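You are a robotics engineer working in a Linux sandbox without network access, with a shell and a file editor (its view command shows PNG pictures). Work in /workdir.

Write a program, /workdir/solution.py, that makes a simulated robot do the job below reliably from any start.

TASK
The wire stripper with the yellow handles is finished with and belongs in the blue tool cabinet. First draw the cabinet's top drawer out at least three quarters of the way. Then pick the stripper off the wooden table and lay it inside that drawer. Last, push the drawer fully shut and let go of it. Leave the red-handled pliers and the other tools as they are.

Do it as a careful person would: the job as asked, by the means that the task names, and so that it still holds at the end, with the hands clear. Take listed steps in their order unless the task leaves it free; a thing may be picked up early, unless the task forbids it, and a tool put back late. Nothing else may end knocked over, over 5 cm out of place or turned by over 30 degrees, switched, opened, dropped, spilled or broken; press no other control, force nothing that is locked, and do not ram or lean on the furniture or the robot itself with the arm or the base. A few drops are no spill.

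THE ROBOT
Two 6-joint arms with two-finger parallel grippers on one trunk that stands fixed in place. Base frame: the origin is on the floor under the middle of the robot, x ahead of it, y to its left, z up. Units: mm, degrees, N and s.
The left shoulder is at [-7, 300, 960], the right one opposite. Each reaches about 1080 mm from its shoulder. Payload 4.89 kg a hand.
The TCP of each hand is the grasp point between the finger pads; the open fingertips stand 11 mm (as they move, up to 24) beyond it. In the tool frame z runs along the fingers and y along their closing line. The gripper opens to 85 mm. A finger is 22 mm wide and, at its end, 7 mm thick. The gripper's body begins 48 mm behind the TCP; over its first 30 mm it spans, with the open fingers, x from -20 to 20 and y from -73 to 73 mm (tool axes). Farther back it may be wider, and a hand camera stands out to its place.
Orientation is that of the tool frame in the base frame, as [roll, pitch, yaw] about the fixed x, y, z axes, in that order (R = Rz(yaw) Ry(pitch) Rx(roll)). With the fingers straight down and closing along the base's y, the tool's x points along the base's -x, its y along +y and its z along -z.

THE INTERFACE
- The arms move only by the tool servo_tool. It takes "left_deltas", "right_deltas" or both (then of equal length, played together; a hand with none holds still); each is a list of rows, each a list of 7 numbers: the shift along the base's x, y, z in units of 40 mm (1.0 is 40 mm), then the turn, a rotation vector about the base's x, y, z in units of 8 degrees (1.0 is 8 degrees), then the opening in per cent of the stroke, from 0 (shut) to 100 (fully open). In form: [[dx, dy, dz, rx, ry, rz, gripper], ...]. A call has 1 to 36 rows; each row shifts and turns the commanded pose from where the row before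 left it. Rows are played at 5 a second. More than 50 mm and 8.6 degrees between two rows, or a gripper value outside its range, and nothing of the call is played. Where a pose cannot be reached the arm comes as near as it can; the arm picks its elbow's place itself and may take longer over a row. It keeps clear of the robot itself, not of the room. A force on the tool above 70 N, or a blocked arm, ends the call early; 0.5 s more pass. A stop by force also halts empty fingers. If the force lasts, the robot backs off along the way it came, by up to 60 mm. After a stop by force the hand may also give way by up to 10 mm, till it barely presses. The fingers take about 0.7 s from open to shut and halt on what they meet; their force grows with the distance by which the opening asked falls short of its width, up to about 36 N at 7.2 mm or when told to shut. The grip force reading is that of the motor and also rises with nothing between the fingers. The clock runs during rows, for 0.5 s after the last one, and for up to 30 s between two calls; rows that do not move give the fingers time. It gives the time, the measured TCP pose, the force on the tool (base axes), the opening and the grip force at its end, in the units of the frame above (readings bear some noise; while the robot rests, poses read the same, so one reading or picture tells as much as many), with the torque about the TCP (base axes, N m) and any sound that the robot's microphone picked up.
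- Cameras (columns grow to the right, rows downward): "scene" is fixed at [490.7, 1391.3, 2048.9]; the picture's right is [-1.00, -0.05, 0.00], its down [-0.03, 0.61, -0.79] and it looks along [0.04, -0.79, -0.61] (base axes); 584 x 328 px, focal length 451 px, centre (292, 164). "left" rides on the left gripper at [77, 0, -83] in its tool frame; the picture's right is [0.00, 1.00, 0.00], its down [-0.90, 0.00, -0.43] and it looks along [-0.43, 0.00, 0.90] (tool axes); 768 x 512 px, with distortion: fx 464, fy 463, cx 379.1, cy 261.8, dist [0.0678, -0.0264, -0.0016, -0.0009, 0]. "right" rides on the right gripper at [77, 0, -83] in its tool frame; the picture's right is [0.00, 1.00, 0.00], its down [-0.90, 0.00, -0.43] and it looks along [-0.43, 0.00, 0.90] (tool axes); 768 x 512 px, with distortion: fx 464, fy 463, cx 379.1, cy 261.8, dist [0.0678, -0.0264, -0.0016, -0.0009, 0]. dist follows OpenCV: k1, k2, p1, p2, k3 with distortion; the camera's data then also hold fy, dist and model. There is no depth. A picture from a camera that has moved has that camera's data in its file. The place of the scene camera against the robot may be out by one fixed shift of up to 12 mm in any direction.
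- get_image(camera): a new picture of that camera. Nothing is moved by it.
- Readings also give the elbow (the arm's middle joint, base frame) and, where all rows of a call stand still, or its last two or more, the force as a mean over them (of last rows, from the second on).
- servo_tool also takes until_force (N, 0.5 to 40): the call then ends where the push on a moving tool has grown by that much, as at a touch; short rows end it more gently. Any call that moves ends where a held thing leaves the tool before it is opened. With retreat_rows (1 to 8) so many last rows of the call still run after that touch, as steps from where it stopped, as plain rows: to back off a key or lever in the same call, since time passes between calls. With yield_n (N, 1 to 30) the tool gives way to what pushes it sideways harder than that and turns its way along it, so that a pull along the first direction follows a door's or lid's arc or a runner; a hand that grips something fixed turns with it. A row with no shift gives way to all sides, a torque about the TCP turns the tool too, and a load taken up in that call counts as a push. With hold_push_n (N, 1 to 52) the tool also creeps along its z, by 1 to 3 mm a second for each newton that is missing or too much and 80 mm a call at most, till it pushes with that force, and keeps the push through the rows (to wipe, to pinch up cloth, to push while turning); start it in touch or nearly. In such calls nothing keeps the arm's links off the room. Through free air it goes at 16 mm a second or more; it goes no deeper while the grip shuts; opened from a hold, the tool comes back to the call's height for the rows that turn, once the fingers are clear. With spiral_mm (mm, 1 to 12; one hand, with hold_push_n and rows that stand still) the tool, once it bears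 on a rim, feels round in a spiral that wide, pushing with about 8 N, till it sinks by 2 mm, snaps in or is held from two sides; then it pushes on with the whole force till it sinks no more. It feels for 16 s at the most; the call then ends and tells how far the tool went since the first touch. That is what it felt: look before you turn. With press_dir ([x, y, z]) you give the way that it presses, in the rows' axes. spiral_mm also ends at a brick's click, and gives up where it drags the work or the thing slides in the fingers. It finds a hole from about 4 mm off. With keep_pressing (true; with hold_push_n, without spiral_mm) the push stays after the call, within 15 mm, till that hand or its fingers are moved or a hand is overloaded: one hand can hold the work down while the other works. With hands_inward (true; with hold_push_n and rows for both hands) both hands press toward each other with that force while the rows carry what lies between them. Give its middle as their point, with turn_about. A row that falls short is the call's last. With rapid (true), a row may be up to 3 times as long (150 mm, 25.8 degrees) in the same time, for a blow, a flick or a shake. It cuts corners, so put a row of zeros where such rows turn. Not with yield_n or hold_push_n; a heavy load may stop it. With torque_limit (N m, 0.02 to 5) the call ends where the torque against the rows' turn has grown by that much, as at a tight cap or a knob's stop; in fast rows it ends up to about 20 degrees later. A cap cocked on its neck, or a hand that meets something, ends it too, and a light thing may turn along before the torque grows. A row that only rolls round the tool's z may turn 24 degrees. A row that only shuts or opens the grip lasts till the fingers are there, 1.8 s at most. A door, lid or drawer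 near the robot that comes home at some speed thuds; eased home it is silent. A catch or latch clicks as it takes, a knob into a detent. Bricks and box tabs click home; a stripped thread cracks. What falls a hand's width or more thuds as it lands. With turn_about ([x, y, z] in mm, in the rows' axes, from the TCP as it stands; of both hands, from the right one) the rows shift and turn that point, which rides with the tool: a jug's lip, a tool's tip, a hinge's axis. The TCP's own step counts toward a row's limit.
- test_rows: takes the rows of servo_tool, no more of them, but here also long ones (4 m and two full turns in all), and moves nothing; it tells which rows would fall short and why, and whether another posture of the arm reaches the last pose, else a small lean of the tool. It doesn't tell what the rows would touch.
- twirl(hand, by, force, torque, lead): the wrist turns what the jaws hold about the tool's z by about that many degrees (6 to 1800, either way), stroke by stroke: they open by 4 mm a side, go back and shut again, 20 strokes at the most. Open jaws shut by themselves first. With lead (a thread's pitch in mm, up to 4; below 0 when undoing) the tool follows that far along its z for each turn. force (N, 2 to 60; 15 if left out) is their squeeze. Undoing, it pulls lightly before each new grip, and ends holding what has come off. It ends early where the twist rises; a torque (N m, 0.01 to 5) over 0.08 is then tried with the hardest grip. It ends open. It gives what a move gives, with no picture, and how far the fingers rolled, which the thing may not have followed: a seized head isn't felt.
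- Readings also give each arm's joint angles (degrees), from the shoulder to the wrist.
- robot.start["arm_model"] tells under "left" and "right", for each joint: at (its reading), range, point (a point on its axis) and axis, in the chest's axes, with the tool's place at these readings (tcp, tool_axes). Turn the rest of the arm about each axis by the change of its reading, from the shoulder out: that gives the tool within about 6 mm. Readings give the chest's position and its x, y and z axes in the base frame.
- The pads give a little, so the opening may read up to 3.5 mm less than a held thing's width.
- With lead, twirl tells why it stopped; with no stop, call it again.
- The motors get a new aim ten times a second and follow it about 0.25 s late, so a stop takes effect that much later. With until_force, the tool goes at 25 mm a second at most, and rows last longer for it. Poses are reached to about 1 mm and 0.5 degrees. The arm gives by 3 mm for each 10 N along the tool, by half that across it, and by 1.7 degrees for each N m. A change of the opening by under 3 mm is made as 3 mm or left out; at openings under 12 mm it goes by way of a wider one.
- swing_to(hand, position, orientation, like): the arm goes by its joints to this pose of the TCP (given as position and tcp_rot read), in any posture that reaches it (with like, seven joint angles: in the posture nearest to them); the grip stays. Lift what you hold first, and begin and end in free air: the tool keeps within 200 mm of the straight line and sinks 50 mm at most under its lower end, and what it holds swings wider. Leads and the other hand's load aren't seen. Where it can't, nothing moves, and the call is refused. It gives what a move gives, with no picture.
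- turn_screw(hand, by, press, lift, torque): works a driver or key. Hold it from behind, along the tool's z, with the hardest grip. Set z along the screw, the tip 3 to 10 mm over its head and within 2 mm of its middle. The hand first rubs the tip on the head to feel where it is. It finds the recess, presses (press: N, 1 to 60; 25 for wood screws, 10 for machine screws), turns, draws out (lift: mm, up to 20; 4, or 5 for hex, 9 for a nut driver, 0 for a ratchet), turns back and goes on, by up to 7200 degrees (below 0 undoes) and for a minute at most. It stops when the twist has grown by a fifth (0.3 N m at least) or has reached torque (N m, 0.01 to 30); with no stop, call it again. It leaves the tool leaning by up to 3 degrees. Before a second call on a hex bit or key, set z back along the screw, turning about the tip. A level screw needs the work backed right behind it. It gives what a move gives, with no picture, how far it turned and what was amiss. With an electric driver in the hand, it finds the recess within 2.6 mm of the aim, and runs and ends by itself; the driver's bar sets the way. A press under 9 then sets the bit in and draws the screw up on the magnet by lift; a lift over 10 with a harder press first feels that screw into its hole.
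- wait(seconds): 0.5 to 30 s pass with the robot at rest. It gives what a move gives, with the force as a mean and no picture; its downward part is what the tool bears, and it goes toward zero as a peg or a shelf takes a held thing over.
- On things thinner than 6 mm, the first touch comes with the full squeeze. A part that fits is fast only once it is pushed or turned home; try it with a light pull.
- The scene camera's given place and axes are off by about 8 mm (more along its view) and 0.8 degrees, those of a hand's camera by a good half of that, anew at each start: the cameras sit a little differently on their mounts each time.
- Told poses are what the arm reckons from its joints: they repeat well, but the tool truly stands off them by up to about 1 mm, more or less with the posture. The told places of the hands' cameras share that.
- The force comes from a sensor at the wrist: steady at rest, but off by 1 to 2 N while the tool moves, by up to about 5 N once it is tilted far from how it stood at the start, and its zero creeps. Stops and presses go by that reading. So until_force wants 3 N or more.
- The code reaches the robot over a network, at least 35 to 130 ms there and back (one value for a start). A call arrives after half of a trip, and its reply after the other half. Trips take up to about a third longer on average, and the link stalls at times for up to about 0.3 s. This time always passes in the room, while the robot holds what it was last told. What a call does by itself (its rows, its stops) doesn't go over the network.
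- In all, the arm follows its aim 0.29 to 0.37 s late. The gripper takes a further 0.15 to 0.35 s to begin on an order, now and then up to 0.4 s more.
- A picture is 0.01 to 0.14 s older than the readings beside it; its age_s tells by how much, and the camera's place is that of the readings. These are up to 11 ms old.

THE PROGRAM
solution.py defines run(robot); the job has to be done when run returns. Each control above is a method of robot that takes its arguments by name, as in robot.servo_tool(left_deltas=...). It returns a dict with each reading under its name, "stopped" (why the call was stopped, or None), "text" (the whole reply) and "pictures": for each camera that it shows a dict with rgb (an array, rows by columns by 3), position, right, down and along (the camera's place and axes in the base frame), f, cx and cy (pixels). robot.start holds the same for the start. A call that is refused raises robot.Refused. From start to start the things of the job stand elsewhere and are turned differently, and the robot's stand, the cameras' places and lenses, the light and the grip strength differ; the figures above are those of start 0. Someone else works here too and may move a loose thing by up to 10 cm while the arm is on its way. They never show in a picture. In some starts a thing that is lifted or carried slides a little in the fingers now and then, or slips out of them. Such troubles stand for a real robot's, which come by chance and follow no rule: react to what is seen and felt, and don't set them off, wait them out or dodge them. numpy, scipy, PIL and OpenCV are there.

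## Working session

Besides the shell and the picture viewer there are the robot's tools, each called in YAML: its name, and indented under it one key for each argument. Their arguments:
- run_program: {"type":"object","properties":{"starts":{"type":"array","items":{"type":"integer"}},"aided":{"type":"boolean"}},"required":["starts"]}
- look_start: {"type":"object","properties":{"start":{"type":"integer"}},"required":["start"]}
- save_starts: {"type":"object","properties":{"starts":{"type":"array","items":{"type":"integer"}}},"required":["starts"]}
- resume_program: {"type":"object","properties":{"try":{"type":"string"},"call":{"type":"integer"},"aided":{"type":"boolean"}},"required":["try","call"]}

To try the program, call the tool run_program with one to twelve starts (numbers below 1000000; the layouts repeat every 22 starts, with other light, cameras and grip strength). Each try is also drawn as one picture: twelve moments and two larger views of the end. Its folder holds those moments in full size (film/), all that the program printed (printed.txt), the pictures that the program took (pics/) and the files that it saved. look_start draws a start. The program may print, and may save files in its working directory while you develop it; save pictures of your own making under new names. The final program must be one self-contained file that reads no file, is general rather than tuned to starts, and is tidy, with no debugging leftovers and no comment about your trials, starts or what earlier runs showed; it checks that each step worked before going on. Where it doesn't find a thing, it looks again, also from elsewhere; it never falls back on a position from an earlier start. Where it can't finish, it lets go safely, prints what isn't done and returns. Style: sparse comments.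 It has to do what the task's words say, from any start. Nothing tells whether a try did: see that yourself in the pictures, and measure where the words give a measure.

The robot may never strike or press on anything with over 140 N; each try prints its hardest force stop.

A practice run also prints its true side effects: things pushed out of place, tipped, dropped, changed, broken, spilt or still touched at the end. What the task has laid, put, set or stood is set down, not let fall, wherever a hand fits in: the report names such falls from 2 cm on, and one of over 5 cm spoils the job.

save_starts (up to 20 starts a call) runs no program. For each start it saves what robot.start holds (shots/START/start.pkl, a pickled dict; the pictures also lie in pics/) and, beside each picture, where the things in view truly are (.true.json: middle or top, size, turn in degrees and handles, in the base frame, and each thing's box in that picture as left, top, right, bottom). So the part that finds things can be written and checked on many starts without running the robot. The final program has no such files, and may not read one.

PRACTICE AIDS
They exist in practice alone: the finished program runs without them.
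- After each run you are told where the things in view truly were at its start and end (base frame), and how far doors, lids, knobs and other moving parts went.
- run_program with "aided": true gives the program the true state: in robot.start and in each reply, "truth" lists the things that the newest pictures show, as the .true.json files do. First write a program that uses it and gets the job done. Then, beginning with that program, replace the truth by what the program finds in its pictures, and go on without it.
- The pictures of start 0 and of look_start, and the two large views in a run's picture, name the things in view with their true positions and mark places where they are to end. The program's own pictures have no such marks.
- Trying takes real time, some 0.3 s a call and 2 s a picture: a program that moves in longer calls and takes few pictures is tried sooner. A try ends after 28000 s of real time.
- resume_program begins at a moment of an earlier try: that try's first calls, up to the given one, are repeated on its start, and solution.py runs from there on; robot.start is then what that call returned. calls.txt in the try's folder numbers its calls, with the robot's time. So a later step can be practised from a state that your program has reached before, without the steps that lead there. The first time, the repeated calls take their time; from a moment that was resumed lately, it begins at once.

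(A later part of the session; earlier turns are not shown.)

run_program:
  starts: [0,2,19,12]

```text
start 0: the program crashed; ended at 52 s after 17 calls; force stops 0; side effects: none; picture: runs/006_start0/film.png
truly, at the start (base frame, mm): top tool cabinet drawer middle [901.0, -320.0, 872.0], slid to 0.0 (shut 0.0, open 375.0); wire stripper middle [661.0, 237.0, 766.0], turned -123.0 degrees
truly, at the end (base frame, mm): top tool cabinet drawer middle [587.0, -320.0, 872.0], slid to 314.3 (shut 0.0, open 375.0); wire stripper middle [661.0, 237.0, 766.0], turned -123.0 degrees; top tool cabinet drawer inside top [677.0, -320.0, 852.0], turned -90.0 degrees; medium claw finger middle [538.0, 563.0, 1069.0], turned to 0.0 degrees (shut 26.0, open -9.0); short claw finger middle [676.0, 520.0, 1074.0], turned to 0.0 degrees (shut 26.0, open -9.0); long claw finger middle [646.0, 667.0, 1062.0], turned to 0.0 degrees (shut 26.0, open -9.0); claw hub middle [618.0, 576.0, 956.0], slid to -0.0 (shut -16.0, open 5.0)
truly, parts that move: top tool cabinet drawer slides from 0 (shut) to 375 (open) mm: 0 at the start, 0 to 314.3 on the way, 314.3 at the end; medium claw finger turns from 26 (shut) to -9 (open) degrees: 0 at the start, 0 to 0 on the way, 0 at the end; short claw finger turns from 26 (shut) to -9 (open) degrees: 0 at the start, 0 to 0 on the way, 0 at the end; long claw finger turns from 26 (shut) to -9 (open) degrees: 0 at the start, 0 to 0 on the way, 0 at the end; claw hub slides from -16 (shut) to 5 (open) mm: -0 at the start, -0 to -0 on the way, -0 at the end; second tool cabinet drawer slides from 0 (shut) to 375 (open) mm: 0 at the start, 0 to 0 on the way, 0 at the end; stripper handle turns from 7 (shut) to 105 (open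) degrees: 90 at the start, 90 to 90 on the way, 90 at the end; third tool cabinet drawer slides from 0 (shut) to 375 (open) mm: 0 at the start, 0 to 0 on the way, 0 at the end
85.1 q[-39, -22, 83, 62, 90, -39]  
plan right (240, 0, 1) 65.2
t20.1 r [683.6, -82.0, 1199.8] [90.1, 0.0, 90.4] F[0.8, 1.4, 0.5] g85.1 q[26, 14, 86, 10, -116, -90] swing 
t22.7 r [682.4, -81.9, 915.8] [90.1, 0.0, 89.8] F[0.5, 0.6, 1.2] g55.3 q[26, 34, 106, 49, -117, -90]  
t27.2 r [750.3, -81.8, 915.9] [90.1, 0.0, 89.8] F[-0.8, 1.2, 0.6] g55.3 q[23, 39, 96, 44, -114, -90] {'until_force': 5} stopped in row 20 (right hand): the force on the tool changed by as much as was asked; the commanded pose now lies on the row's line, as far along as the tool got
touch 2.3612946607760037
t28.6 r [744.2, -81.7, 915.7] [90.1, 0.0, 89.8] F[0.7, 1.1, 0.8] g55.3 q[24, 38, 97, 45, -114, -90]  
t30.7 r [744.3, -81.8, 915.6] [89.4, 0.0, 89.8] F[0.4, 1.2, 0.9] g23.6 q[24, 39, 97, 46, -114, -90]  
t32.1 r [744.3, -81.8, 915.6] [89.4, 0.0, 89.8] F[0.7, 1.1, 1.0] g23.6 q[24, 39, 97, 46, -114, -90] {'yield_n': 4} 
t34.6 r [720.9, -81.7, 915.5] [89.1, 0.0, 89.8] F[4.3, 2.7, 1.1] g23.2 q[25, 37, 100, 48, -115, -90] {'yield_n': 6} 
t39.6 r [429.7, -81.2, 915.8] [88.8, 0.0, 89.7] F[4.2, 2.7, 0.8] g23.2 q[48, 21, 131, 64, -138, -91] {'yield_n': 6} 
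pulled [ 3.146e+02 -6.000e-01 -2.000e-01] -0.10927344573103
t42.2 r [429.6, -81.2, 915.8] [88.9, 0.0, 89.6] F[0.9, 1.3, 0.8] g54.7 q[48, 21, 131, 64, -138, -91]  
t43.9 r [380.9, -82.1, 915.7] [88.9, 0.0, 89.6] F[0.6, 0.9, 0.8] g54.7 q[54, 20, 134, 65, -145, -92]  
t46.5 r [380.6, -82.1, 1200.1] [89.2, 0.0, 89.9] F[0.3, 1.0, 0.4] g54.7 q[54, -9, 111, 14, -144, -91]  
t52.0 r [369.9, -500.0, 1300.6] [179.8, 0.1, 179.8] F[-0.2, 0.3, 0.3] g54.7 q[-39, -21, 83, 62, 90, -39] swing 
Traceback (most recent call last):
  File "solution.py", line 579, in run
    job.look_at(c.to_base([150 - job.slide, 130, DRAWER_FLOOR]), 340, c.yaw)
    ~~~~~~~~~~~^^^^^^^^^^^^^^^^^^^^^^^^^^^^^^^^^^^^^^^^^^^^^^^^^^^^^^^^^^^^^
  File "solution.py", line 464, in look_at
    arm.go([*p[:2], arm.p[2] - 80], R)
    ~~~~~~^^^^^^^^^^^^^^^^^^^^^^^^^^^^
  File "solution.py", line 391, in go
    poses = self.route(np.asarray(p, float), self.R if R is None else R, step)
  File "solution.py", line 388, in route
    raise Trouble(f"the {self.hand} hand has no straight way to {np.round(p)}")
<run_path>.Trouble: the left hand has no straight way to [ 568. -192. 1220.]

start 2: the program ran to its end; ended at 102 s after 37 calls; force stops 0; side effects: none; picture: runs/006_start2/film.png
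truly, at the start (base frame, mm): top tool cabinet drawer middle [934.0, 482.0, 872.0], slid to 0.0 (shut 0.0, open 375.0); wire stripper middle [376.0, 701.0, 766.0], turned -68.0 degrees; short claw finger middle [181.0, 916.0, 1074.0], turned to 0.0 degrees (shut 26.0, open -9.0); pliers handle middle [238.0, 750.0, 764.0], turned to 34.0 degrees (shut 0.0, open 48.0); stripper handle middle [430.0, 785.0, 766.0], turned to 90.0 degrees (shut 7.0, open 105.0); long-nose pliers middle [214.0, 730.0, 765.0], turned 126.0 degrees; plug tail middle [373.0, 814.0, 766.0]; barrel plug middle [341.0, 814.0, 764.0], turned -12.0 degrees; ferrite bead middle [403.0, 820.0, 768.0], turned 7.0 degrees
truly, at the end (base frame, mm): top tool cabinet drawer middle [934.0, 482.0, 872.0], slid to 0.0 (shut 0.0, open 375.0); wire stripper middle [376.0, 701.0, 766.0], turned -68.0 degrees
truly, parts that move: top tool cabinet drawer slides from 0 (shut) to 375 (open) mm: 0 at the start, 0 to 314.3 on the way, 0 at the end; short claw finger turns from 26 (shut) to -9 (open) degrees: 0 at the start, 0 to 0 on the way, 0 at the end; pliers handle turns from 0 (shut) to 48 (open) degrees: 34 at the start, 34 to 34 on the way, 34 at the end; stripper handle turns from 7 (shut) to 105 (open) degrees: 90 at the start, 90 to 90 on the way, 90 at the end; second tool cabinet drawer slides from 0 (shut) to 375 (open) mm: 0 at the start, 0 to 0 on the way, 0 at the end; third tool cabinet drawer slides from 0 (shut) to 375 (open) mm: 0 at the start, 0 to 0 on the way, 0 at the end; fourth tool cabinet drawer slides from 0 (shut) to 375 (open) mm: 0 at the start, 0 to 0 on the way, 0 at the end; claw hub slides from -16 (shut) to 5 (open) mm: -0 at the start, -0 to -0 on the way, -0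 at the end
56
t41.9 l [607.3, 138.0, 916.1] [-89.0, 0.3, -74.2] F[-2.7, 5.1, 7.1] g55.2 q[31, 30, 113, 55, -137, -91]  
t43.7 l [573.5, 103.4, 915.8] [-89.5, 0.4, -74.6] F[-2.9, 5.0, 6.9] g55.2 q[37, 30, 112, 54, -143, -91]  
t46.2 l [573.6, 103.4, 1200.6] [-89.6, 0.5, -74.6] F[-2.9, 5.0, 6.3] g55.2 q[37, 9, 93, 12, -143, -91]  
t51.7 l [369.8, 499.7, 1299.7] [-179.9, 0.2, -179.8] F[0.0, 0.0, 0.2] g55.2 q[-39, -21, 83, 62, 90, -39] swing 
t54.5 l [614.4, 328.8, 1220.3] [179.8, -0.5, -135.3] F[-0.3, 0.3, -0.1] g55.2 q[-4, 9, 69, 77, 90, 40]  
t56.5 l [613.7, 329.3, 1099.3] [-179.9, 0.4, -134.8] F[0.0, 0.2, 0.2] g55.2 q[-4, 7, 89, 96, 90, 41]  
t59.7 l [389.1, 670.2, 1045.8] [-179.7, -0.2, -134.9] F[0.1, 0.4, 0.3] g55.2 q[-56, -12, 115, 103, 90, -11]  
t62.0 l [389.3, 670.3, 1199.7] [-179.8, -0.1, -134.9] F[-0.1, 0.1, -0.3] g55.2 q[-56, -13, 93, 80, 90, -11]  
t64.5 l [370.2, 500.1, 1299.9] [179.7, -0.1, -179.5] F[0.2, -0.1, -0.1] g55.2 q[-39, -21, 83, 62, 90, -38]  
t70.0 l [573.5, 103.9, 1200.2] [-90.1, -0.1, -74.9] F[-2.8, 4.9, 6.7] g55.2 q[37, 9, 92, 12, -142, -90] swing 
t72.6 l [574.7, 103.9, 915.4] [-90.0, -0.1, -74.8] F[-3.2, 4.6, 6.9] g55.2 q[37, 30, 112, 53, -142, -90]  
t74.7 l [608.2, 137.6, 916.3] [-90.1, -0.1, -74.9] F[-3.0, 4.7, 6.8] g55.2 q[31, 30, 113, 53, -136, -90]  
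t76.9 l [608.2, 137.6, 916.0] [-89.7, 0.2, -74.9] F[-3.2, 4.8, 6.6] g23.6 q[31, 30, 113, 54, -136, -90]  
t78.3 l [608.2, 137.6, 916.0] [-89.5, 0.2, -74.8] F[-2.6, 4.2, 6.7] g23.6 q[31, 30, 113, 54, -136, -91] {'yield_n': 4} 
t83.2 l [812.3, 341.9, 915.9] [-89.5, 0.2, -75.5] F[-4.4, 0.3, 6.5] g23.6 q[0, 36, 101, 48, -105, -90] {'yield_n': 6} 
t87.2 l [830.6, 360.1, 915.9] [-89.5, 0.2, -76.3] F[-6.6, -0.1, 6.6] g23.6 q[-2, 38, 99, 47, -102, -90] {'until_force': 28} stopped in row 17 (left hand): the force on the tool changed by as much as was asked; the commanded pose now lies on the row's line, as far along as the tool got heard: click
shut -0.2094662769362319
t90.0 l [830.6, 360.1, 915.9] [-89.3, 0.3, -76.3] F[-2.9, 4.7, 6.5] g55.2 q[-2, 38, 99, 47, -102, -90]  
t91.8 l [796.2, 326.9, 916.4] [-90.2, 0.2, -75.4] F[-3.2, 5.0, 6.6] g55.2 q[2, 35, 103, 48, -107, -90]  
t94.3 l [796.4, 327.2, 1200.0] [-90.3, 0.2, -75.4] F[-3.0, 4.9, 6.1] g55.2 q[2, 17, 83, 9, -107, -90]  
t99.1 l [370.1, 499.9, 1300.3] [-180.0, -0.1, -179.8] F[0.2, -0.3, -0.9] g55.2 q[-39, -21, 83, 62, 90, -39] swing 
t102.1 l [721.4, 422.4, 1249.9] [179.8, 0.0, -134.9] F[-0.3, -0.1, -0.5] g55.2 q[-12, 26, 42, 67, 90, 33]

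start 19: the program crashed; ended at 42 s after 16 calls; force stops 0; side effects: none; picture: runs/006_start19/film.png
truly, at the start (base frame, mm): top tool cabinet drawer middle [751.0, -320.0, 872.0], slid to 0.0 (shut 0.0, open 375.0); wire stripper middle [419.0, 224.0, 766.0], turned -157.0 degrees; stripper handle middle [504.0, 173.0, 765.0], turned to 90.0 degrees (shut 7.0, open 105.0)
truly, at the end (base frame, mm): top tool cabinet drawer middle [437.0, -320.0, 872.0], slid to 314.1 (shut 0.0, open 375.0); wire stripper middle [419.0, 224.0, 766.0], turned -157.0 degrees; top tool cabinet drawer inside top [527.0, -320.0, 852.0], turned -90.0 degrees; medium claw finger middle [388.0, 563.0, 1069.0], turned to 0.0 degrees (shut 26.0, open -9.0); short claw finger middle [526.0, 520.0, 1074.0], turned to 0.0 degrees (shut 26.0, open -9.0); cross screwdriver middle [527.0, -100.0, 867.0], turned 0.0 degrees; long claw finger middle [496.0, 667.0, 1062.0], turned to 0.0 degrees (shut 26.0, open -9.0); nut driver middle [477.0, -276.0, 867.0], turned 7.0 degrees; flat screwdriver middle [561.0, -188.0, 867.0], turned -6.0 degrees; claw hub middle [468.0, 576.0, 956.0], slid to -0.0 (shut -16.0, open 5.0); stripper handle middle [504.0, 173.0, 765.0], turned to 90.0 degrees (shut 7.0, open 105.0); spanner middle [567.0, -364.0, 856.0], turned -2.0 degrees
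truly, parts that move: top tool cabinet drawer slides from 0 (shut) to 375 (open) mm: 0 at the start, 0 to 314.1 on the way, 314.1 at the end; stripper handle turns from 7 (shut) to 105 (open) degrees: 90 at the start, 90 to 90 on the way, 90 at the end; medium claw finger turns from 26 (shut) to -9 (open) degrees: 0 at the start, 0 to 0 on the way, 0 at the end; short claw finger turns from 26 (shut) to -9 (open) degrees: 0 at the start, 0 to 0 on the way, 0 at the end; long claw finger turns from 26 (shut) to -9 (open) degrees: 0 at the start, 0 to 0 on the way, 0 at the end; claw hub slides from -16 (shut) to 5 (open) mm: -0 at the start, -0 to -0 on the way, -0 at the end; second tool cabinet drawer slides from 0 (shut) to 375 (open) mm: 0 at the start, 0 to 0 on the way, 0 at the end; third tool cabinet drawer slides from 0 (shut) to 375 (open) mm: 0 at the start, 0 to 0 on the way, 0 at the end
370.0, 500.0, 1299.8] [-179.8, 0.1, 179.5] F[-0.3, 0.4, 0.3] g85.1 q[-39, -21, 83, 62, 90, -40]  
plan right (240, 10, 1) 32.38451253873522
t18.4 r [536.1, -82.8, 1199.8] [90.1, 0.0, 100.2] F[0.0, -2.8, -2.2] g85.1 q[30, -4, 106, 12, -110, -90] swing 
t20.9 r [535.8, -81.8, 915.7] [90.0, 0.0, 100.2] F[0.3, -3.0, -2.1] g55.2 q[30, 22, 128, 60, -110, -90]  
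t25.1 r [598.4, -81.6, 915.9] [90.0, 0.0, 100.2] F[-1.0, -3.0, -2.6] g55.2 q[26, 26, 121, 57, -106, -90] {'until_force': 5} stopped in row 18 (right hand): the force on the tool changed by as much as was asked; the commanded pose now lies on the row's line, as far along as the tool got
touch -1.4723073265232074
t26.4 r [592.7, -81.9, 915.7] [90.1, 0.0, 100.2] F[0.1, -2.7, -2.7] g55.2 q[26, 25, 122, 57, -106, -90]  
t28.6 r [592.8, -81.9, 917.2] [89.1, 0.1, 100.2] F[0.5, -2.9, 0.0] g23.2 q[26, 25, 122, 58, -106, -90]  
t30.1 r [592.9, -81.9, 917.2] [88.9, 0.2, 100.2] F[0.2, -3.5, 1.8] g23.2 q[26, 26, 122, 59, -106, -90] {'yield_n': 4} 
t32.5 r [568.5, -81.9, 917.3] [88.9, 0.2, 100.2] F[1.3, -5.0, 1.2] g23.2 q[28, 24, 125, 60, -108, -91] {'yield_n': 6} 
t37.4 r [277.9, -81.9, 916.8] [88.8, 0.1, 100.1] F[2.9, -3.6, -2.0] g23.7 q[67, 14, 142, 69, -147, -92] {'yield_n': 6} 
pulled [315.    0.    0.4] 0.0
t39.4 r [277.0, -82.2, 916.9] [89.2, 0.2, 100.1] F[0.4, -3.3, -2.6] g54.7 q[67, 14, 142, 68, -147, -91]  
t41.1 r [231.6, -81.9, 916.9] [89.3, 0.2, 100.1] F[0.1, -3.2, -2.4] g54.7 q[76, 15, 141, 68, -156, -92]  
t41.9 r [231.7, -81.9, 916.8] [89.3, 0.2, 100.1] F[0.3, -3.2, -2.3] g54.7 q[76, 15, 141, 68, -156, -92]  
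Traceback (most recent call last):
  File "solution.py", line 577, in run
    job.open_drawer()
    ~~~~~~~~~~~~~~~^^
  File "solution.py", line 553, in open_drawer
    self.leave_pull()
    ~~~~~~~~~~~~~~~^^
  File "solution.py", line 532, in leave_pull
    self.park(arm)
    ~~~~~~~~~^^^^^
  File "solution.py", line 444, in park
    arm.rise(height)
    ~~~~~~~~^^^^^^^^
  File "solution.py", line 399, in rise
    self.go([*self.p[:2], z], step=step)
    ~~~~~~~^^^^^^^^^^^^^^^^^^^^^^^^^^^^^
  File "solution.py", line 395, in go
    raise Trouble(f"the {self.hand} hand did not get to {np.round(p)}: {stopped}")
<run_path>.Trouble: the right hand did not get to [ 232.  -82. 1200.]: None

start 12: the program crashed; ended at 52 s after 18 calls; force stops 0; side effects: none; picture: runs/006_start12/film.png
truly, at the start (base frame, mm): top tool cabinet drawer middle [1001.0, -320.0, 872.0], slid to 0.0 (shut 0.0, open 375.0); wire stripper middle [794.0, 213.0, 766.0], turned -19.0 degrees
truly, at the end (base frame, mm): top tool cabinet drawer middle [686.0, -320.0, 872.0], slid to 314.9 (shut 0.0, open 375.0); wire stripper middle [794.0, 213.0, 766.0], turned -19.0 degrees; top tool cabinet drawer inside top [776.0, -320.0, 852.0], turned -90.0 degrees
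truly, parts that move: top tool cabinet drawer slides from 0 (shut) to 375 (open) mm: 0 at the start, 0 to 314.9 on the way, 314.9 at the end; second tool cabinet drawer slides from 0 (shut) to 375 (open) mm: 0 at the start, 0 to 0 on the way, 0 at the end; third tool cabinet drawer slides from 0 (shut) to 375 (open) mm: 0 at the start, 0 to 0 on the way, 0 at the end; stripper handle turns from 7 (shut) to 105 (open) degrees: 93.2 at the start, 93.2 to 93.2 on the way, 93.2 at the end; fourth tool cabinet drawer slides from 0 (shut) to 375 (open) mm: 0 at the start, 0 to 0 on the way, 0 at the end
-40]  
plan right (240, 0, 1) 65.2
t21.2 r [787.4, -80.5, 1199.6] [89.8, 0.2, 90.3] F[-4.1, -0.9, -0.9] g85.2 q[22, 26, 70, 6, -111, -90] swing 
t23.7 r [787.6, -81.0, 915.2] [90.3, 0.0, 90.2] F[-3.8, -0.3, -1.6] g55.2 q[22, 42, 90, 41, -112, -90]  
t27.8 r [849.5, -81.7, 915.0] [90.3, 0.0, 90.2] F[-5.0, -0.4, -1.5] g55.2 q[20, 48, 79, 36, -109, -90] {'until_force': 5} stopped in row 18 (right hand): the force on the tool changed by as much as was asked; the commanded pose now lies on the row's line, as far along as the tool got
touch -3.2217929568384243
t29.1 r [843.7, -81.3, 915.2] [90.3, 0.0, 90.3] F[-3.5, -0.4, -1.5] g55.2 q[20, 47, 80, 36, -110, -90]  
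t31.1 r [843.8, -80.9, 917.1] [89.4, -0.1, 90.2] F[-4.6, -0.8, 1.6] g23.7 q[20, 47, 80, 38, -110, -90]  
t32.4 r [843.8, -81.0, 917.1] [89.4, -0.1, 90.2] F[-4.2, -0.7, 2.2] g23.7 q[20, 47, 80, 38, -110, -90] {'yield_n': 4} 
t34.8 r [820.2, -81.1, 917.2] [89.1, -0.1, 90.3] F[0.0, 1.7, 1.4] g23.1 q[21, 45, 85, 40, -110, -90] {'yield_n': 6} 
t39.6 r [528.6, -81.6, 916.9] [89.0, -0.1, 90.3] F[0.9, 5.8, -0.1] g23.1 q[37, 24, 124, 60, -127, -91] {'yield_n': 6} 
pulled [3.152e+02 6.000e-01 2.000e-01] 0.10906543840581906
t42.3 r [528.5, -81.6, 916.9] [89.0, -0.1, 90.2] F[-3.4, 0.1, -2.1] g55.2 q[37, 24, 124, 60, -127, -91]  
t44.0 r [480.6, -82.8, 915.7] [89.0, -0.1, 90.2] F[-3.9, -0.5, -1.3] g55.2 q[41, 22, 128, 62, -131, -91]  
t46.4 r [479.9, -83.0, 1200.1] [89.2, -0.1, 89.9] F[-4.2, 0.1, -1.7] g55.2 q[42, -4, 106, 14, -132, -91]  
t51.6 r [370.0, -500.4, 1300.2] [179.9, -0.1, -179.9] F[0.3, 0.6, -0.3] g55.2 q[-39, -21, 83, 62, 90, -39] swing 
Traceback (most recent call last):
  File "solution.py", line 579, in run
    job.look_at(c.to_base([150 - job.slide, 130, DRAWER_FLOOR]), 340, c.yaw)
    ~~~~~~~~~~~^^^^^^^^^^^^^^^^^^^^^^^^^^^^^^^^^^^^^^^^^^^^^^^^^^^^^^^^^^^^^
  File "solution.py", line 464, in look_at
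    arm.go([*p[:2], arm.p[2] - 80], R)
    ~~~~~~^^^^^^^^^^^^^^^^^^^^^^^^^^^^
  File "solution.py", line 391, in go
    poses = self.route(np.asarray(p, float), self.R if R is None else R, step)
  File "solution.py", line 388, in route
    raise Trouble(f"the {self.hand} hand has no straight way to {np.round(p)}")
<run_path>.Trouble: the left hand has no straight way to [ 623. -191. 1221.]
```

```bash
cd /workdir; ls; ls dev runs; wc -l dev/p_*.py; cat dev/p_head.py dev/p_kin.py
```

```text
dev
pics
runs
shots
solution.py
start0
dev:
base.py
c14.png
c19.png
c20.png
c22.png
c25.png
c28.png
c33.png
c9.png
geo.py
kin.py
m.png
m_left.png
m_right.png
m_scene.png
mont.py
p_arm.py
p_cam.py
p_head.py
p_job1.py
p_kin.py
p_log.py
p_run.py
t_common.py
t_kin.py
t_plan.py

runs:
003_start0
004_start0
005_start0
006_start0
006_start12
006_start19
006_start2
  112 dev/p_arm.py
  152 dev/p_cam.py
   21 dev/p_head.py
  152 dev/p_job1.py
  128 dev/p_kin.py
    5 dev/p_log.py
   13 dev/p_run.py
  583 total
"""Put the yellow-handled wire stripper away in the top drawer of the blue tool cabinet."""
from itertools import product

import cv2
import numpy as np
from scipy.optimize import minimize
from scipy.spatial.transform import Rotation

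# Cabinet, in mm from the floor under the middle of the pulls' lips: inward, leftward, up.
FRONT, DEPTH, HALF_WIDTH, BOTTOM, TOP = 33.0, 490.0, 340.0, 133.0, 977.0
PULL_TOPS = (350.0, 553.0, 646.5, 740.0, 833.5, 927.0)
PULL_HALF, LIP = 290.0, 23.0
RIM = 10.0

TRAVEL, WALL, INSIDE_HALF, DRAWER_FLOOR = 375.0, 52.0, 298.0, 852.0
PULL_Z, DRAW = PULL_TOPS[-1] - LIP / 2, 315.0
TABLE_TOP = 760.0
STROKE = 85.0
CAMERA = np.array([77.0, 0.0, -83.0])


UP = np.array([0.0, 0.0, 1.0])


def unit(v):
    v = np.asarray(v, float)
    return v / np.linalg.norm(v)


def heading(deg):
    return np.array([np.cos(np.radians(deg)), np.sin(np.radians(deg)), 0.0])


def wrap(deg):
    return (deg + 180.0) % 360.0 - 180.0


def turn(axis, deg):
    return Rotation.from_rotvec(unit(axis) * np.radians(deg)).as_matrix()


def tool_frame(z, x):
    z = unit(z)
    x = unit(x - z * (x @ z))
    return np.column_stack([x, np.cross(z, x), z])


def facing(yaw, tilt=0.0):
    """Fingers down, leaning by tilt toward yaw; the camera looks toward yaw."""
    t = np.radians(tilt)
    return tool_frame(heading(yaw) * np.sin(t) - UP * np.cos(t), -heading(yaw) * np.cos(t) - UP * np.sin(t))


class Kinematics:
    """Closed-form inverse kinematics of one arm, and spheres that wrap its links."""

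    def __init__(self, start, hand):
        model = start["arm_model"][hand]
        chest = np.array(start["chest position"])
        joints = [0, 1, 3, 4, 5, 6]
        points = np.vstack([np.array(model["point"])[joints], model["tcp"]]) + chest
        axes = np.array(model["axis"])[joints]
        for i, angle in enumerate(np.array(model["at"])[joints]):
            back = turn(axes[i], -angle)
            points[i + 1:] = (points[i + 1:] - points[i]) @ back.T + points[i]
            axes[i + 1:] = axes[i + 1:] @ back.T
        self.limits = np.array(model["range"])[joints]
        self.base = points[0]
        self.side = np.sign(points[1, 1] - points[0, 1])
        self.shoulder_out = abs(points[1, 1] - points[0, 1])
        self.wrist_out = abs(points[4, 1] - points[0, 1])
        self.upper = points[2, 2] - points[1, 2]
        self.fore = points[3, 2] - points[2, 2]
        self.wrist = points[5, 0] - points[4, 0]
        self.tool = abs(points[6, 1] - points[4, 1])

    def solve(self, p, R, flip=False):
        """Joint angles for a tool pose, with the wrist over or flipped; None if out of reach."""
        x, z = R[:, 0], R[:, 2]
        d = p - self.tool * z - self.base
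        rho = np.hypot(d[0], d[1])
        if rho < self.wrist_out + 40:
            return None
        yaw = np.degrees(np.arctan2(d[1], d[0]) - self.side * np.arcsin(self.wrist_out / rho))
        ahead, across = heading(yaw), heading(yaw + 90)
        sign = -1 if flip else 1
        a = sign * np.cross(z, across)
        if np.linalg.norm(a) < 0.05:
            return None
        a = unit(a)
        r, h = (d - self.wrist * a) @ ahead, d[2] - self.wrist * a[2]
        c = (r * r + h * h - self.upper ** 2 - self.fore ** 2) / (2 * self.upper * self.fore)
        if abs(c) > 1:
            return None
        bend = np.arccos(c)
        lift = np.arctan2(r, h) - np.arctan2(self.fore * np.sin(bend), self.upper + self.fore * c)
        pitch = np.degrees(lift + bend - np.arctan2(-a[2], a @ ahead))
        sweep = sign * np.arccos(np.clip(self.side * (z @ across), -1, 1))
        roll = np.arctan2(self.side * (np.cross(x, a) @ z), -a @ x)
        return np.array([wrap(self.side * yaw), np.degrees(lift), np.degrees(bend),
                         (pitch + 76) % 360 - 76, np.degrees(sweep), np.degrees(roll)])

    def slack(self, q):
        """Degrees left to a joint's end, a folded or straight elbow, or a straight wrist."""
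        return min((q - self.limits[:, 0]).min(), (self.limits[:, 1] - q).min(),
                   157 - q[2], q[2] - 15, abs(q[4]) - 10)

    def spheres(self, q):
        """Centres and radii, from the shoulder to the hand's camera."""
        ahead, across = heading(self.side * q[0]), heading(self.side * q[0] + 90)
        out = self.side * across
        lift, fore, pitch, sweep, roll = np.radians([q[1], q[1] + q[2], q[1] + q[2] - q[3], q[4], self.side * q[5]])
        elbow = self.base + self.upper * (np.sin(lift) * ahead + np.cos(lift) * UP)
        fore_end = elbow + self.fore * (np.sin(fore) * ahead + np.cos(fore) * UP)
        knuckle = fore_end + self.wrist_out * out
        a = np.cos(pitch) * ahead - np.sin(pitch) * UP
        w = knuckle + self.wrist * a
        z = np.cos(sweep) * out + np.sin(sweep) * np.cross(across, a)
        x = -np.cos(roll) * a - np.sin(roll) * np.cross(z, a)
        p = w + self.tool * z
        housing = (self.shoulder_out + 10) * out
        links = [(self.base, self.base + housing, 62, 3),
                 (self.base + self.shoulder_out * out, elbow + self.shoulder_out * out, 52, 7),
                 (elbow, elbow + housing, 62, 3),
                 (elbow, fore_end, 45, 8),
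                 (fore_end - 15 * out, knuckle, 44, 4),
                 (knuckle - 15 * a, w, 44, 3),
                 (w - 15 * z, p - 115 * z, 42, 4),
                 (p + 80 * x - 88 * z, p - 48 * x - 105 * z, 24, 2)]
        return (np.vstack([np.linspace(u, v, n) for u, v, _, n in links]),
                np.concatenate([[radius] * n for _, _, radius, n in links]))


def gap_to_box(spheres, low, high):
    centres, radii = spheres
    d = np.maximum(np.array(low) - centres, centres - np.array(high))
    return (np.linalg.norm(d.clip(0), axis=1) + d.max(1).clip(None, 0) - radii).min()


def gap_between(a, b):
    return (np.linalg.norm(a[0][:, None] - b[0], axis=2) - a[1][:, None] - b[1]).min()


def gap_to_robot(spheres, other_arm):
    centres, radii = spheres
    head = np.vstack([np.linspace([-56, 0, 800], [-35, 0, 1450], 18), [-10, 0, 1560]]), np.array([32] * 18 + [110])
    return min(gap_to_box((centres[3:], radii[3:]), [-115, -560, 0], [185, 560, 800]),
               gap_between(spheres, head), gap_between(spheres, other_arm),
               gap_between((centres[25:], radii[25:]), (centres[:10], radii[:10])))
```

```bash
cd /workdir; cat dev/p_cam.py
```

```text
class View:
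    """A picture without lens distortion, and the camera that took it."""

    def __init__(self, picture, shift=(0.0, 0.0, 0.0)):
        self.K = np.array([[picture["f"], 0, picture["cx"]],
                           [0, picture.get("fy", picture["f"]), picture["cy"]], [0, 0, 1.0]])
        rgb = np.ascontiguousarray(picture["rgb"])
        if picture.get("dist") is not None:
            rgb = cv2.undistort(rgb, self.K, np.array(picture["dist"], float))
        self.rgb = rgb.astype(np.float32)
        self.axes = np.array([picture["right"], picture["down"], picture["along"]], float)
        self.position = np.array(picture["position"], float) + np.asarray(shift) @ self.axes

    def project(self, points):
        q = (points - self.position) @ self.axes.T
        return q[..., :2] / np.maximum(q[..., 2:], 20.0) * np.diag(self.K)[:2] + self.K[:2, 2]

    def rays(self, pixels):
        flat = (np.asarray(pixels, float) - self.K[:2, 2]) / np.diag(self.K)[:2]
        return flat @ self.axes[:2] + self.axes[2]

    def on_level(self, pixels, z):
        rays = self.rays(pixels)
        return self.position + rays * (z - self.position[2]) / np.minimum(rays[..., 2:], -1e-3)

    def sample(self, points, image=None):
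        """Pixel values at a grid of places; zero outside the picture."""
        uv = self.project(points).astype(np.float32)
        return cv2.remap(self.rgb if image is None else image, uv[..., 0], uv[..., 1], cv2.INTER_LINEAR)


def mount_error(view, tcp, R):
    """Shift of a hand camera, in its own axes, from where the grey sides of the open fingers show."""
    side, middle, tip, heel = 11.0, 46.75, 7.3, -27.5
    ys, zs = np.arange(-70, 70, 0.1), np.arange(-40, 22, 0.2)
    Z, Y = np.meshgrid(zs, ys, indexing="ij")
    grey = np.log(view.sample(tcp + np.stack([np.full_like(Y, side), Y, Z], -1) @ R.T).mean(2) + 10)
    profile = grey[(zs > -19) & (zs < -7)].mean(0)
    rise = np.roll(profile, -4) - np.roll(profile, 4)
    strip = np.roll(rise, 25) - np.roll(rise, -26)
    columns = [np.argmax(np.where(abs(ys - s * middle) < 16, strip, -9)) for s in (-1, 1)]
    scale = (ys[columns[1]] - ys[columns[0]]) / (2 * middle)
    if strip[columns].min() < 0.5 or abs(scale - 1) > 0.25:
        return np.zeros(3)
    ends = np.zeros(len(zs))
    length = round((tip - heel) * scale / 0.2)
    for column, s in zip(columns, (-1, 1)):
        pad = grey[:, column - s * 40 - 8:column - s * 40 + 8].mean(1)
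        metal = grey[:, column - 12:column + 12].mean(1)
        ends += np.clip(np.roll(pad, -3) - np.roll(pad, 3), 0, 0.8)
        ends += np.roll(np.clip(np.roll(metal, -2) - np.roll(metal, 2), 0, 0.4), length)
    seen_tip = zs[np.argmax(np.where(abs(zs - tip) < 11, ends, -9))]
    x, y, z = R.T @ (view.position - tcp)
    error = np.array([(x - side) * (1 / scale - 1), -y - (ys[columns].mean() - y) / scale,
                      tip - z - (seen_tip - z) / scale])
    return view.axes @ R @ error


def box_corners(x0, x1, y0, y1, z0, z1):
    return list(product((x0, x1), (y0, y1), (z0, z1)))


class Cabinet:
    def __init__(self, x, y, yaw):
        self.origin, self.yaw = np.array([x, y, 0.0]), yaw
        self.axes = np.column_stack([heading(yaw), heading(yaw + 90), UP])
        self.inward = self.axes[:, 0]

    def to_base(self, points):
        return self.origin + np.asarray(points, float) @ self.axes.T

    def to_local(self, points):
        return (points - self.origin) @ self.axes

    def blue_parts(self, view, shape, scale, slide=0.0):
        """The pixels of a view, reduced by scale, that would show blue paint."""
        top = PULL_TOPS[-1]
        parts = [(box_corners(0, FRONT, -PULL_HALF, PULL_HALF, z - LIP, z), 0) for z in PULL_TOPS[:-1]]
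        if slide > 0:
            parts += [(box_corners(FRONT - slide, FRONT, -302, 302, DRAWER_FLOOR, top - 8), 0),
                      (box_corners(FRONT - slide, WALL - slide, -316, 316, top - 1, top), 1),
                      (box_corners(FRONT - slide, FRONT - slide, -316, 316, top - 90, top), 1)]
        parts.append((box_corners(-slide, -slide, -PULL_HALF, PULL_HALF, top - LIP, top), 0))
        parts.append((box_corners(-slide, FRONT - slide, -PULL_HALF, PULL_HALF, top - 3, top), 0))
        body = [(box_corners(FRONT, DEPTH, -HALF_WIDTH, HALF_WIDTH, BOTTOM, TOP), 1),
                (box_corners(FRONT + RIM, DEPTH - RIM, RIM - HALF_WIDTH, HALF_WIDTH - RIM, TOP, TOP), 0)]
        parts = body + parts if self.to_local(view.position)[0] < FRONT else parts + body
        pixels = (view.project(self.to_base([corners for corners, _ in parts])) + 0.5) * scale - 0.5
        mask = np.zeros(shape, np.uint8)
        for corners, (_, paint) in zip(np.round(pixels * 16).astype(np.int32), parts):
            cv2.fillConvexPoly(mask, cv2.convexHull(corners), paint, cv2.LINE_8, 4)
        return mask


def blue_evidence(view, scale):
    """1 for blue, below 0 for another colour, 0 where it is too dark to tell."""
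    rgb = cv2.GaussianBlur(view.rgb, (0, 0), 0.7)
    blue = np.clip(((rgb[..., 2] - rgb[..., 0]) / (rgb[..., 2] + rgb[..., 0] + 8) - 0.22) / 0.18, 0, 1)
    lit = np.clip((rgb.max(2) - 20) / 40, 0, 1)
    return cv2.resize(blue - 0.6 * (1 - blue) * lit, None, fx=scale, fy=scale, interpolation=cv2.INTER_AREA)


def blue_match(cabinet, views, evidence, scale, slide=0.0):
    return sum(float((cabinet.blue_parts(v, e.shape, scale, slide) * e).sum()) for v, e in zip(views, evidence))


def rough_cabinets(views, evidence, scale):
    """Poses on a grid at which most rays through blue pixels meet the cabinet's body."""
    origins, rays = [], []
    for view, e in zip(views, evidence):
        pixels = np.argwhere(e > 0.7)[:, ::-1]
        pixels = pixels[::len(pixels) // 80 + 1]
        rays.append(view.rays((pixels + 0.5) / scale - 0.5))
        origins.append(np.tile(view.position, (len(pixels), 1)))
    origins, rays = np.vstack(origins), np.vstack(rays)
    places = np.array(list(product(range(0, 1250, 30), range(-1000, 1001, 30), [0])), float)
    low, high = np.array([FRONT - 20, -HALF_WIDTH - 20, BOTTOM]), np.array([DEPTH + 20, HALF_WIDTH + 20, TOP])
    poses, hits = [], []
    for yaw in np.arange(-105, 106, 7.5):
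        cabinet = Cabinet(0, 0, yaw)
        near = places[places @ cabinet.inward > 350]
        start = cabinet.to_local(origins)[None] - cabinet.to_local(near)[:, None]
        along = rays @ cabinet.axes + 1e-9
        a, b = (low - start) / along, (high - start) / along
        enter = np.minimum(a, b).max(2)
        entry = start + enter[..., None] * along
        on_mat = (entry[..., 2] > TOP - 1) & (entry > low + 60)[..., :2].all(2) & (entry < high - 60)[..., :2].all(2)
        hits.append(((enter < np.maximum(a, b).min(2)) & (enter > 0) & ~on_mat).sum(1))
        poses.append(np.column_stack([near[:, :2], np.full(len(near), yaw)]))
    return np.vstack(poses)[np.argsort(-np.concatenate(hits))[:400]]


def fit_cabinet(views):
    """The cabinet whose blue parts match the views best, and the share of blue that it explains."""
    def refine(pose, scale, step):
        def cost(p):
            return -blue_match(Cabinet(*p), views, evidence[scale], scale)
        simplex = np.vstack([pose, pose + np.diag([step, step, step / 6])])
        return minimize(cost, pose, method="Nelder-Mead",
                        options=dict(initial_simplex=simplex, xatol=step / 60, fatol=np.inf, maxfev=150))

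    evidence = {scale: [blue_evidence(view, scale) for view in views] for scale in (0.25, 1.0)}
    total = sum(e.clip(0).sum() for e in evidence[1.0])
    if total < 2000:
        return None, 0.0
    poses = sorted(rough_cabinets(views, evidence[0.25], 0.25),
                   key=lambda p: -blue_match(Cabinet(*p), views, evidence[0.25], 0.25))
    best = min((refine(pose, 0.25, 25) for pose in poses[:12]), key=lambda fit: fit.fun)
    for step in (10, 4):
        best = refine(best.x, 1.0, step)
    return Cabinet(*best.x), -best.fun / total
```

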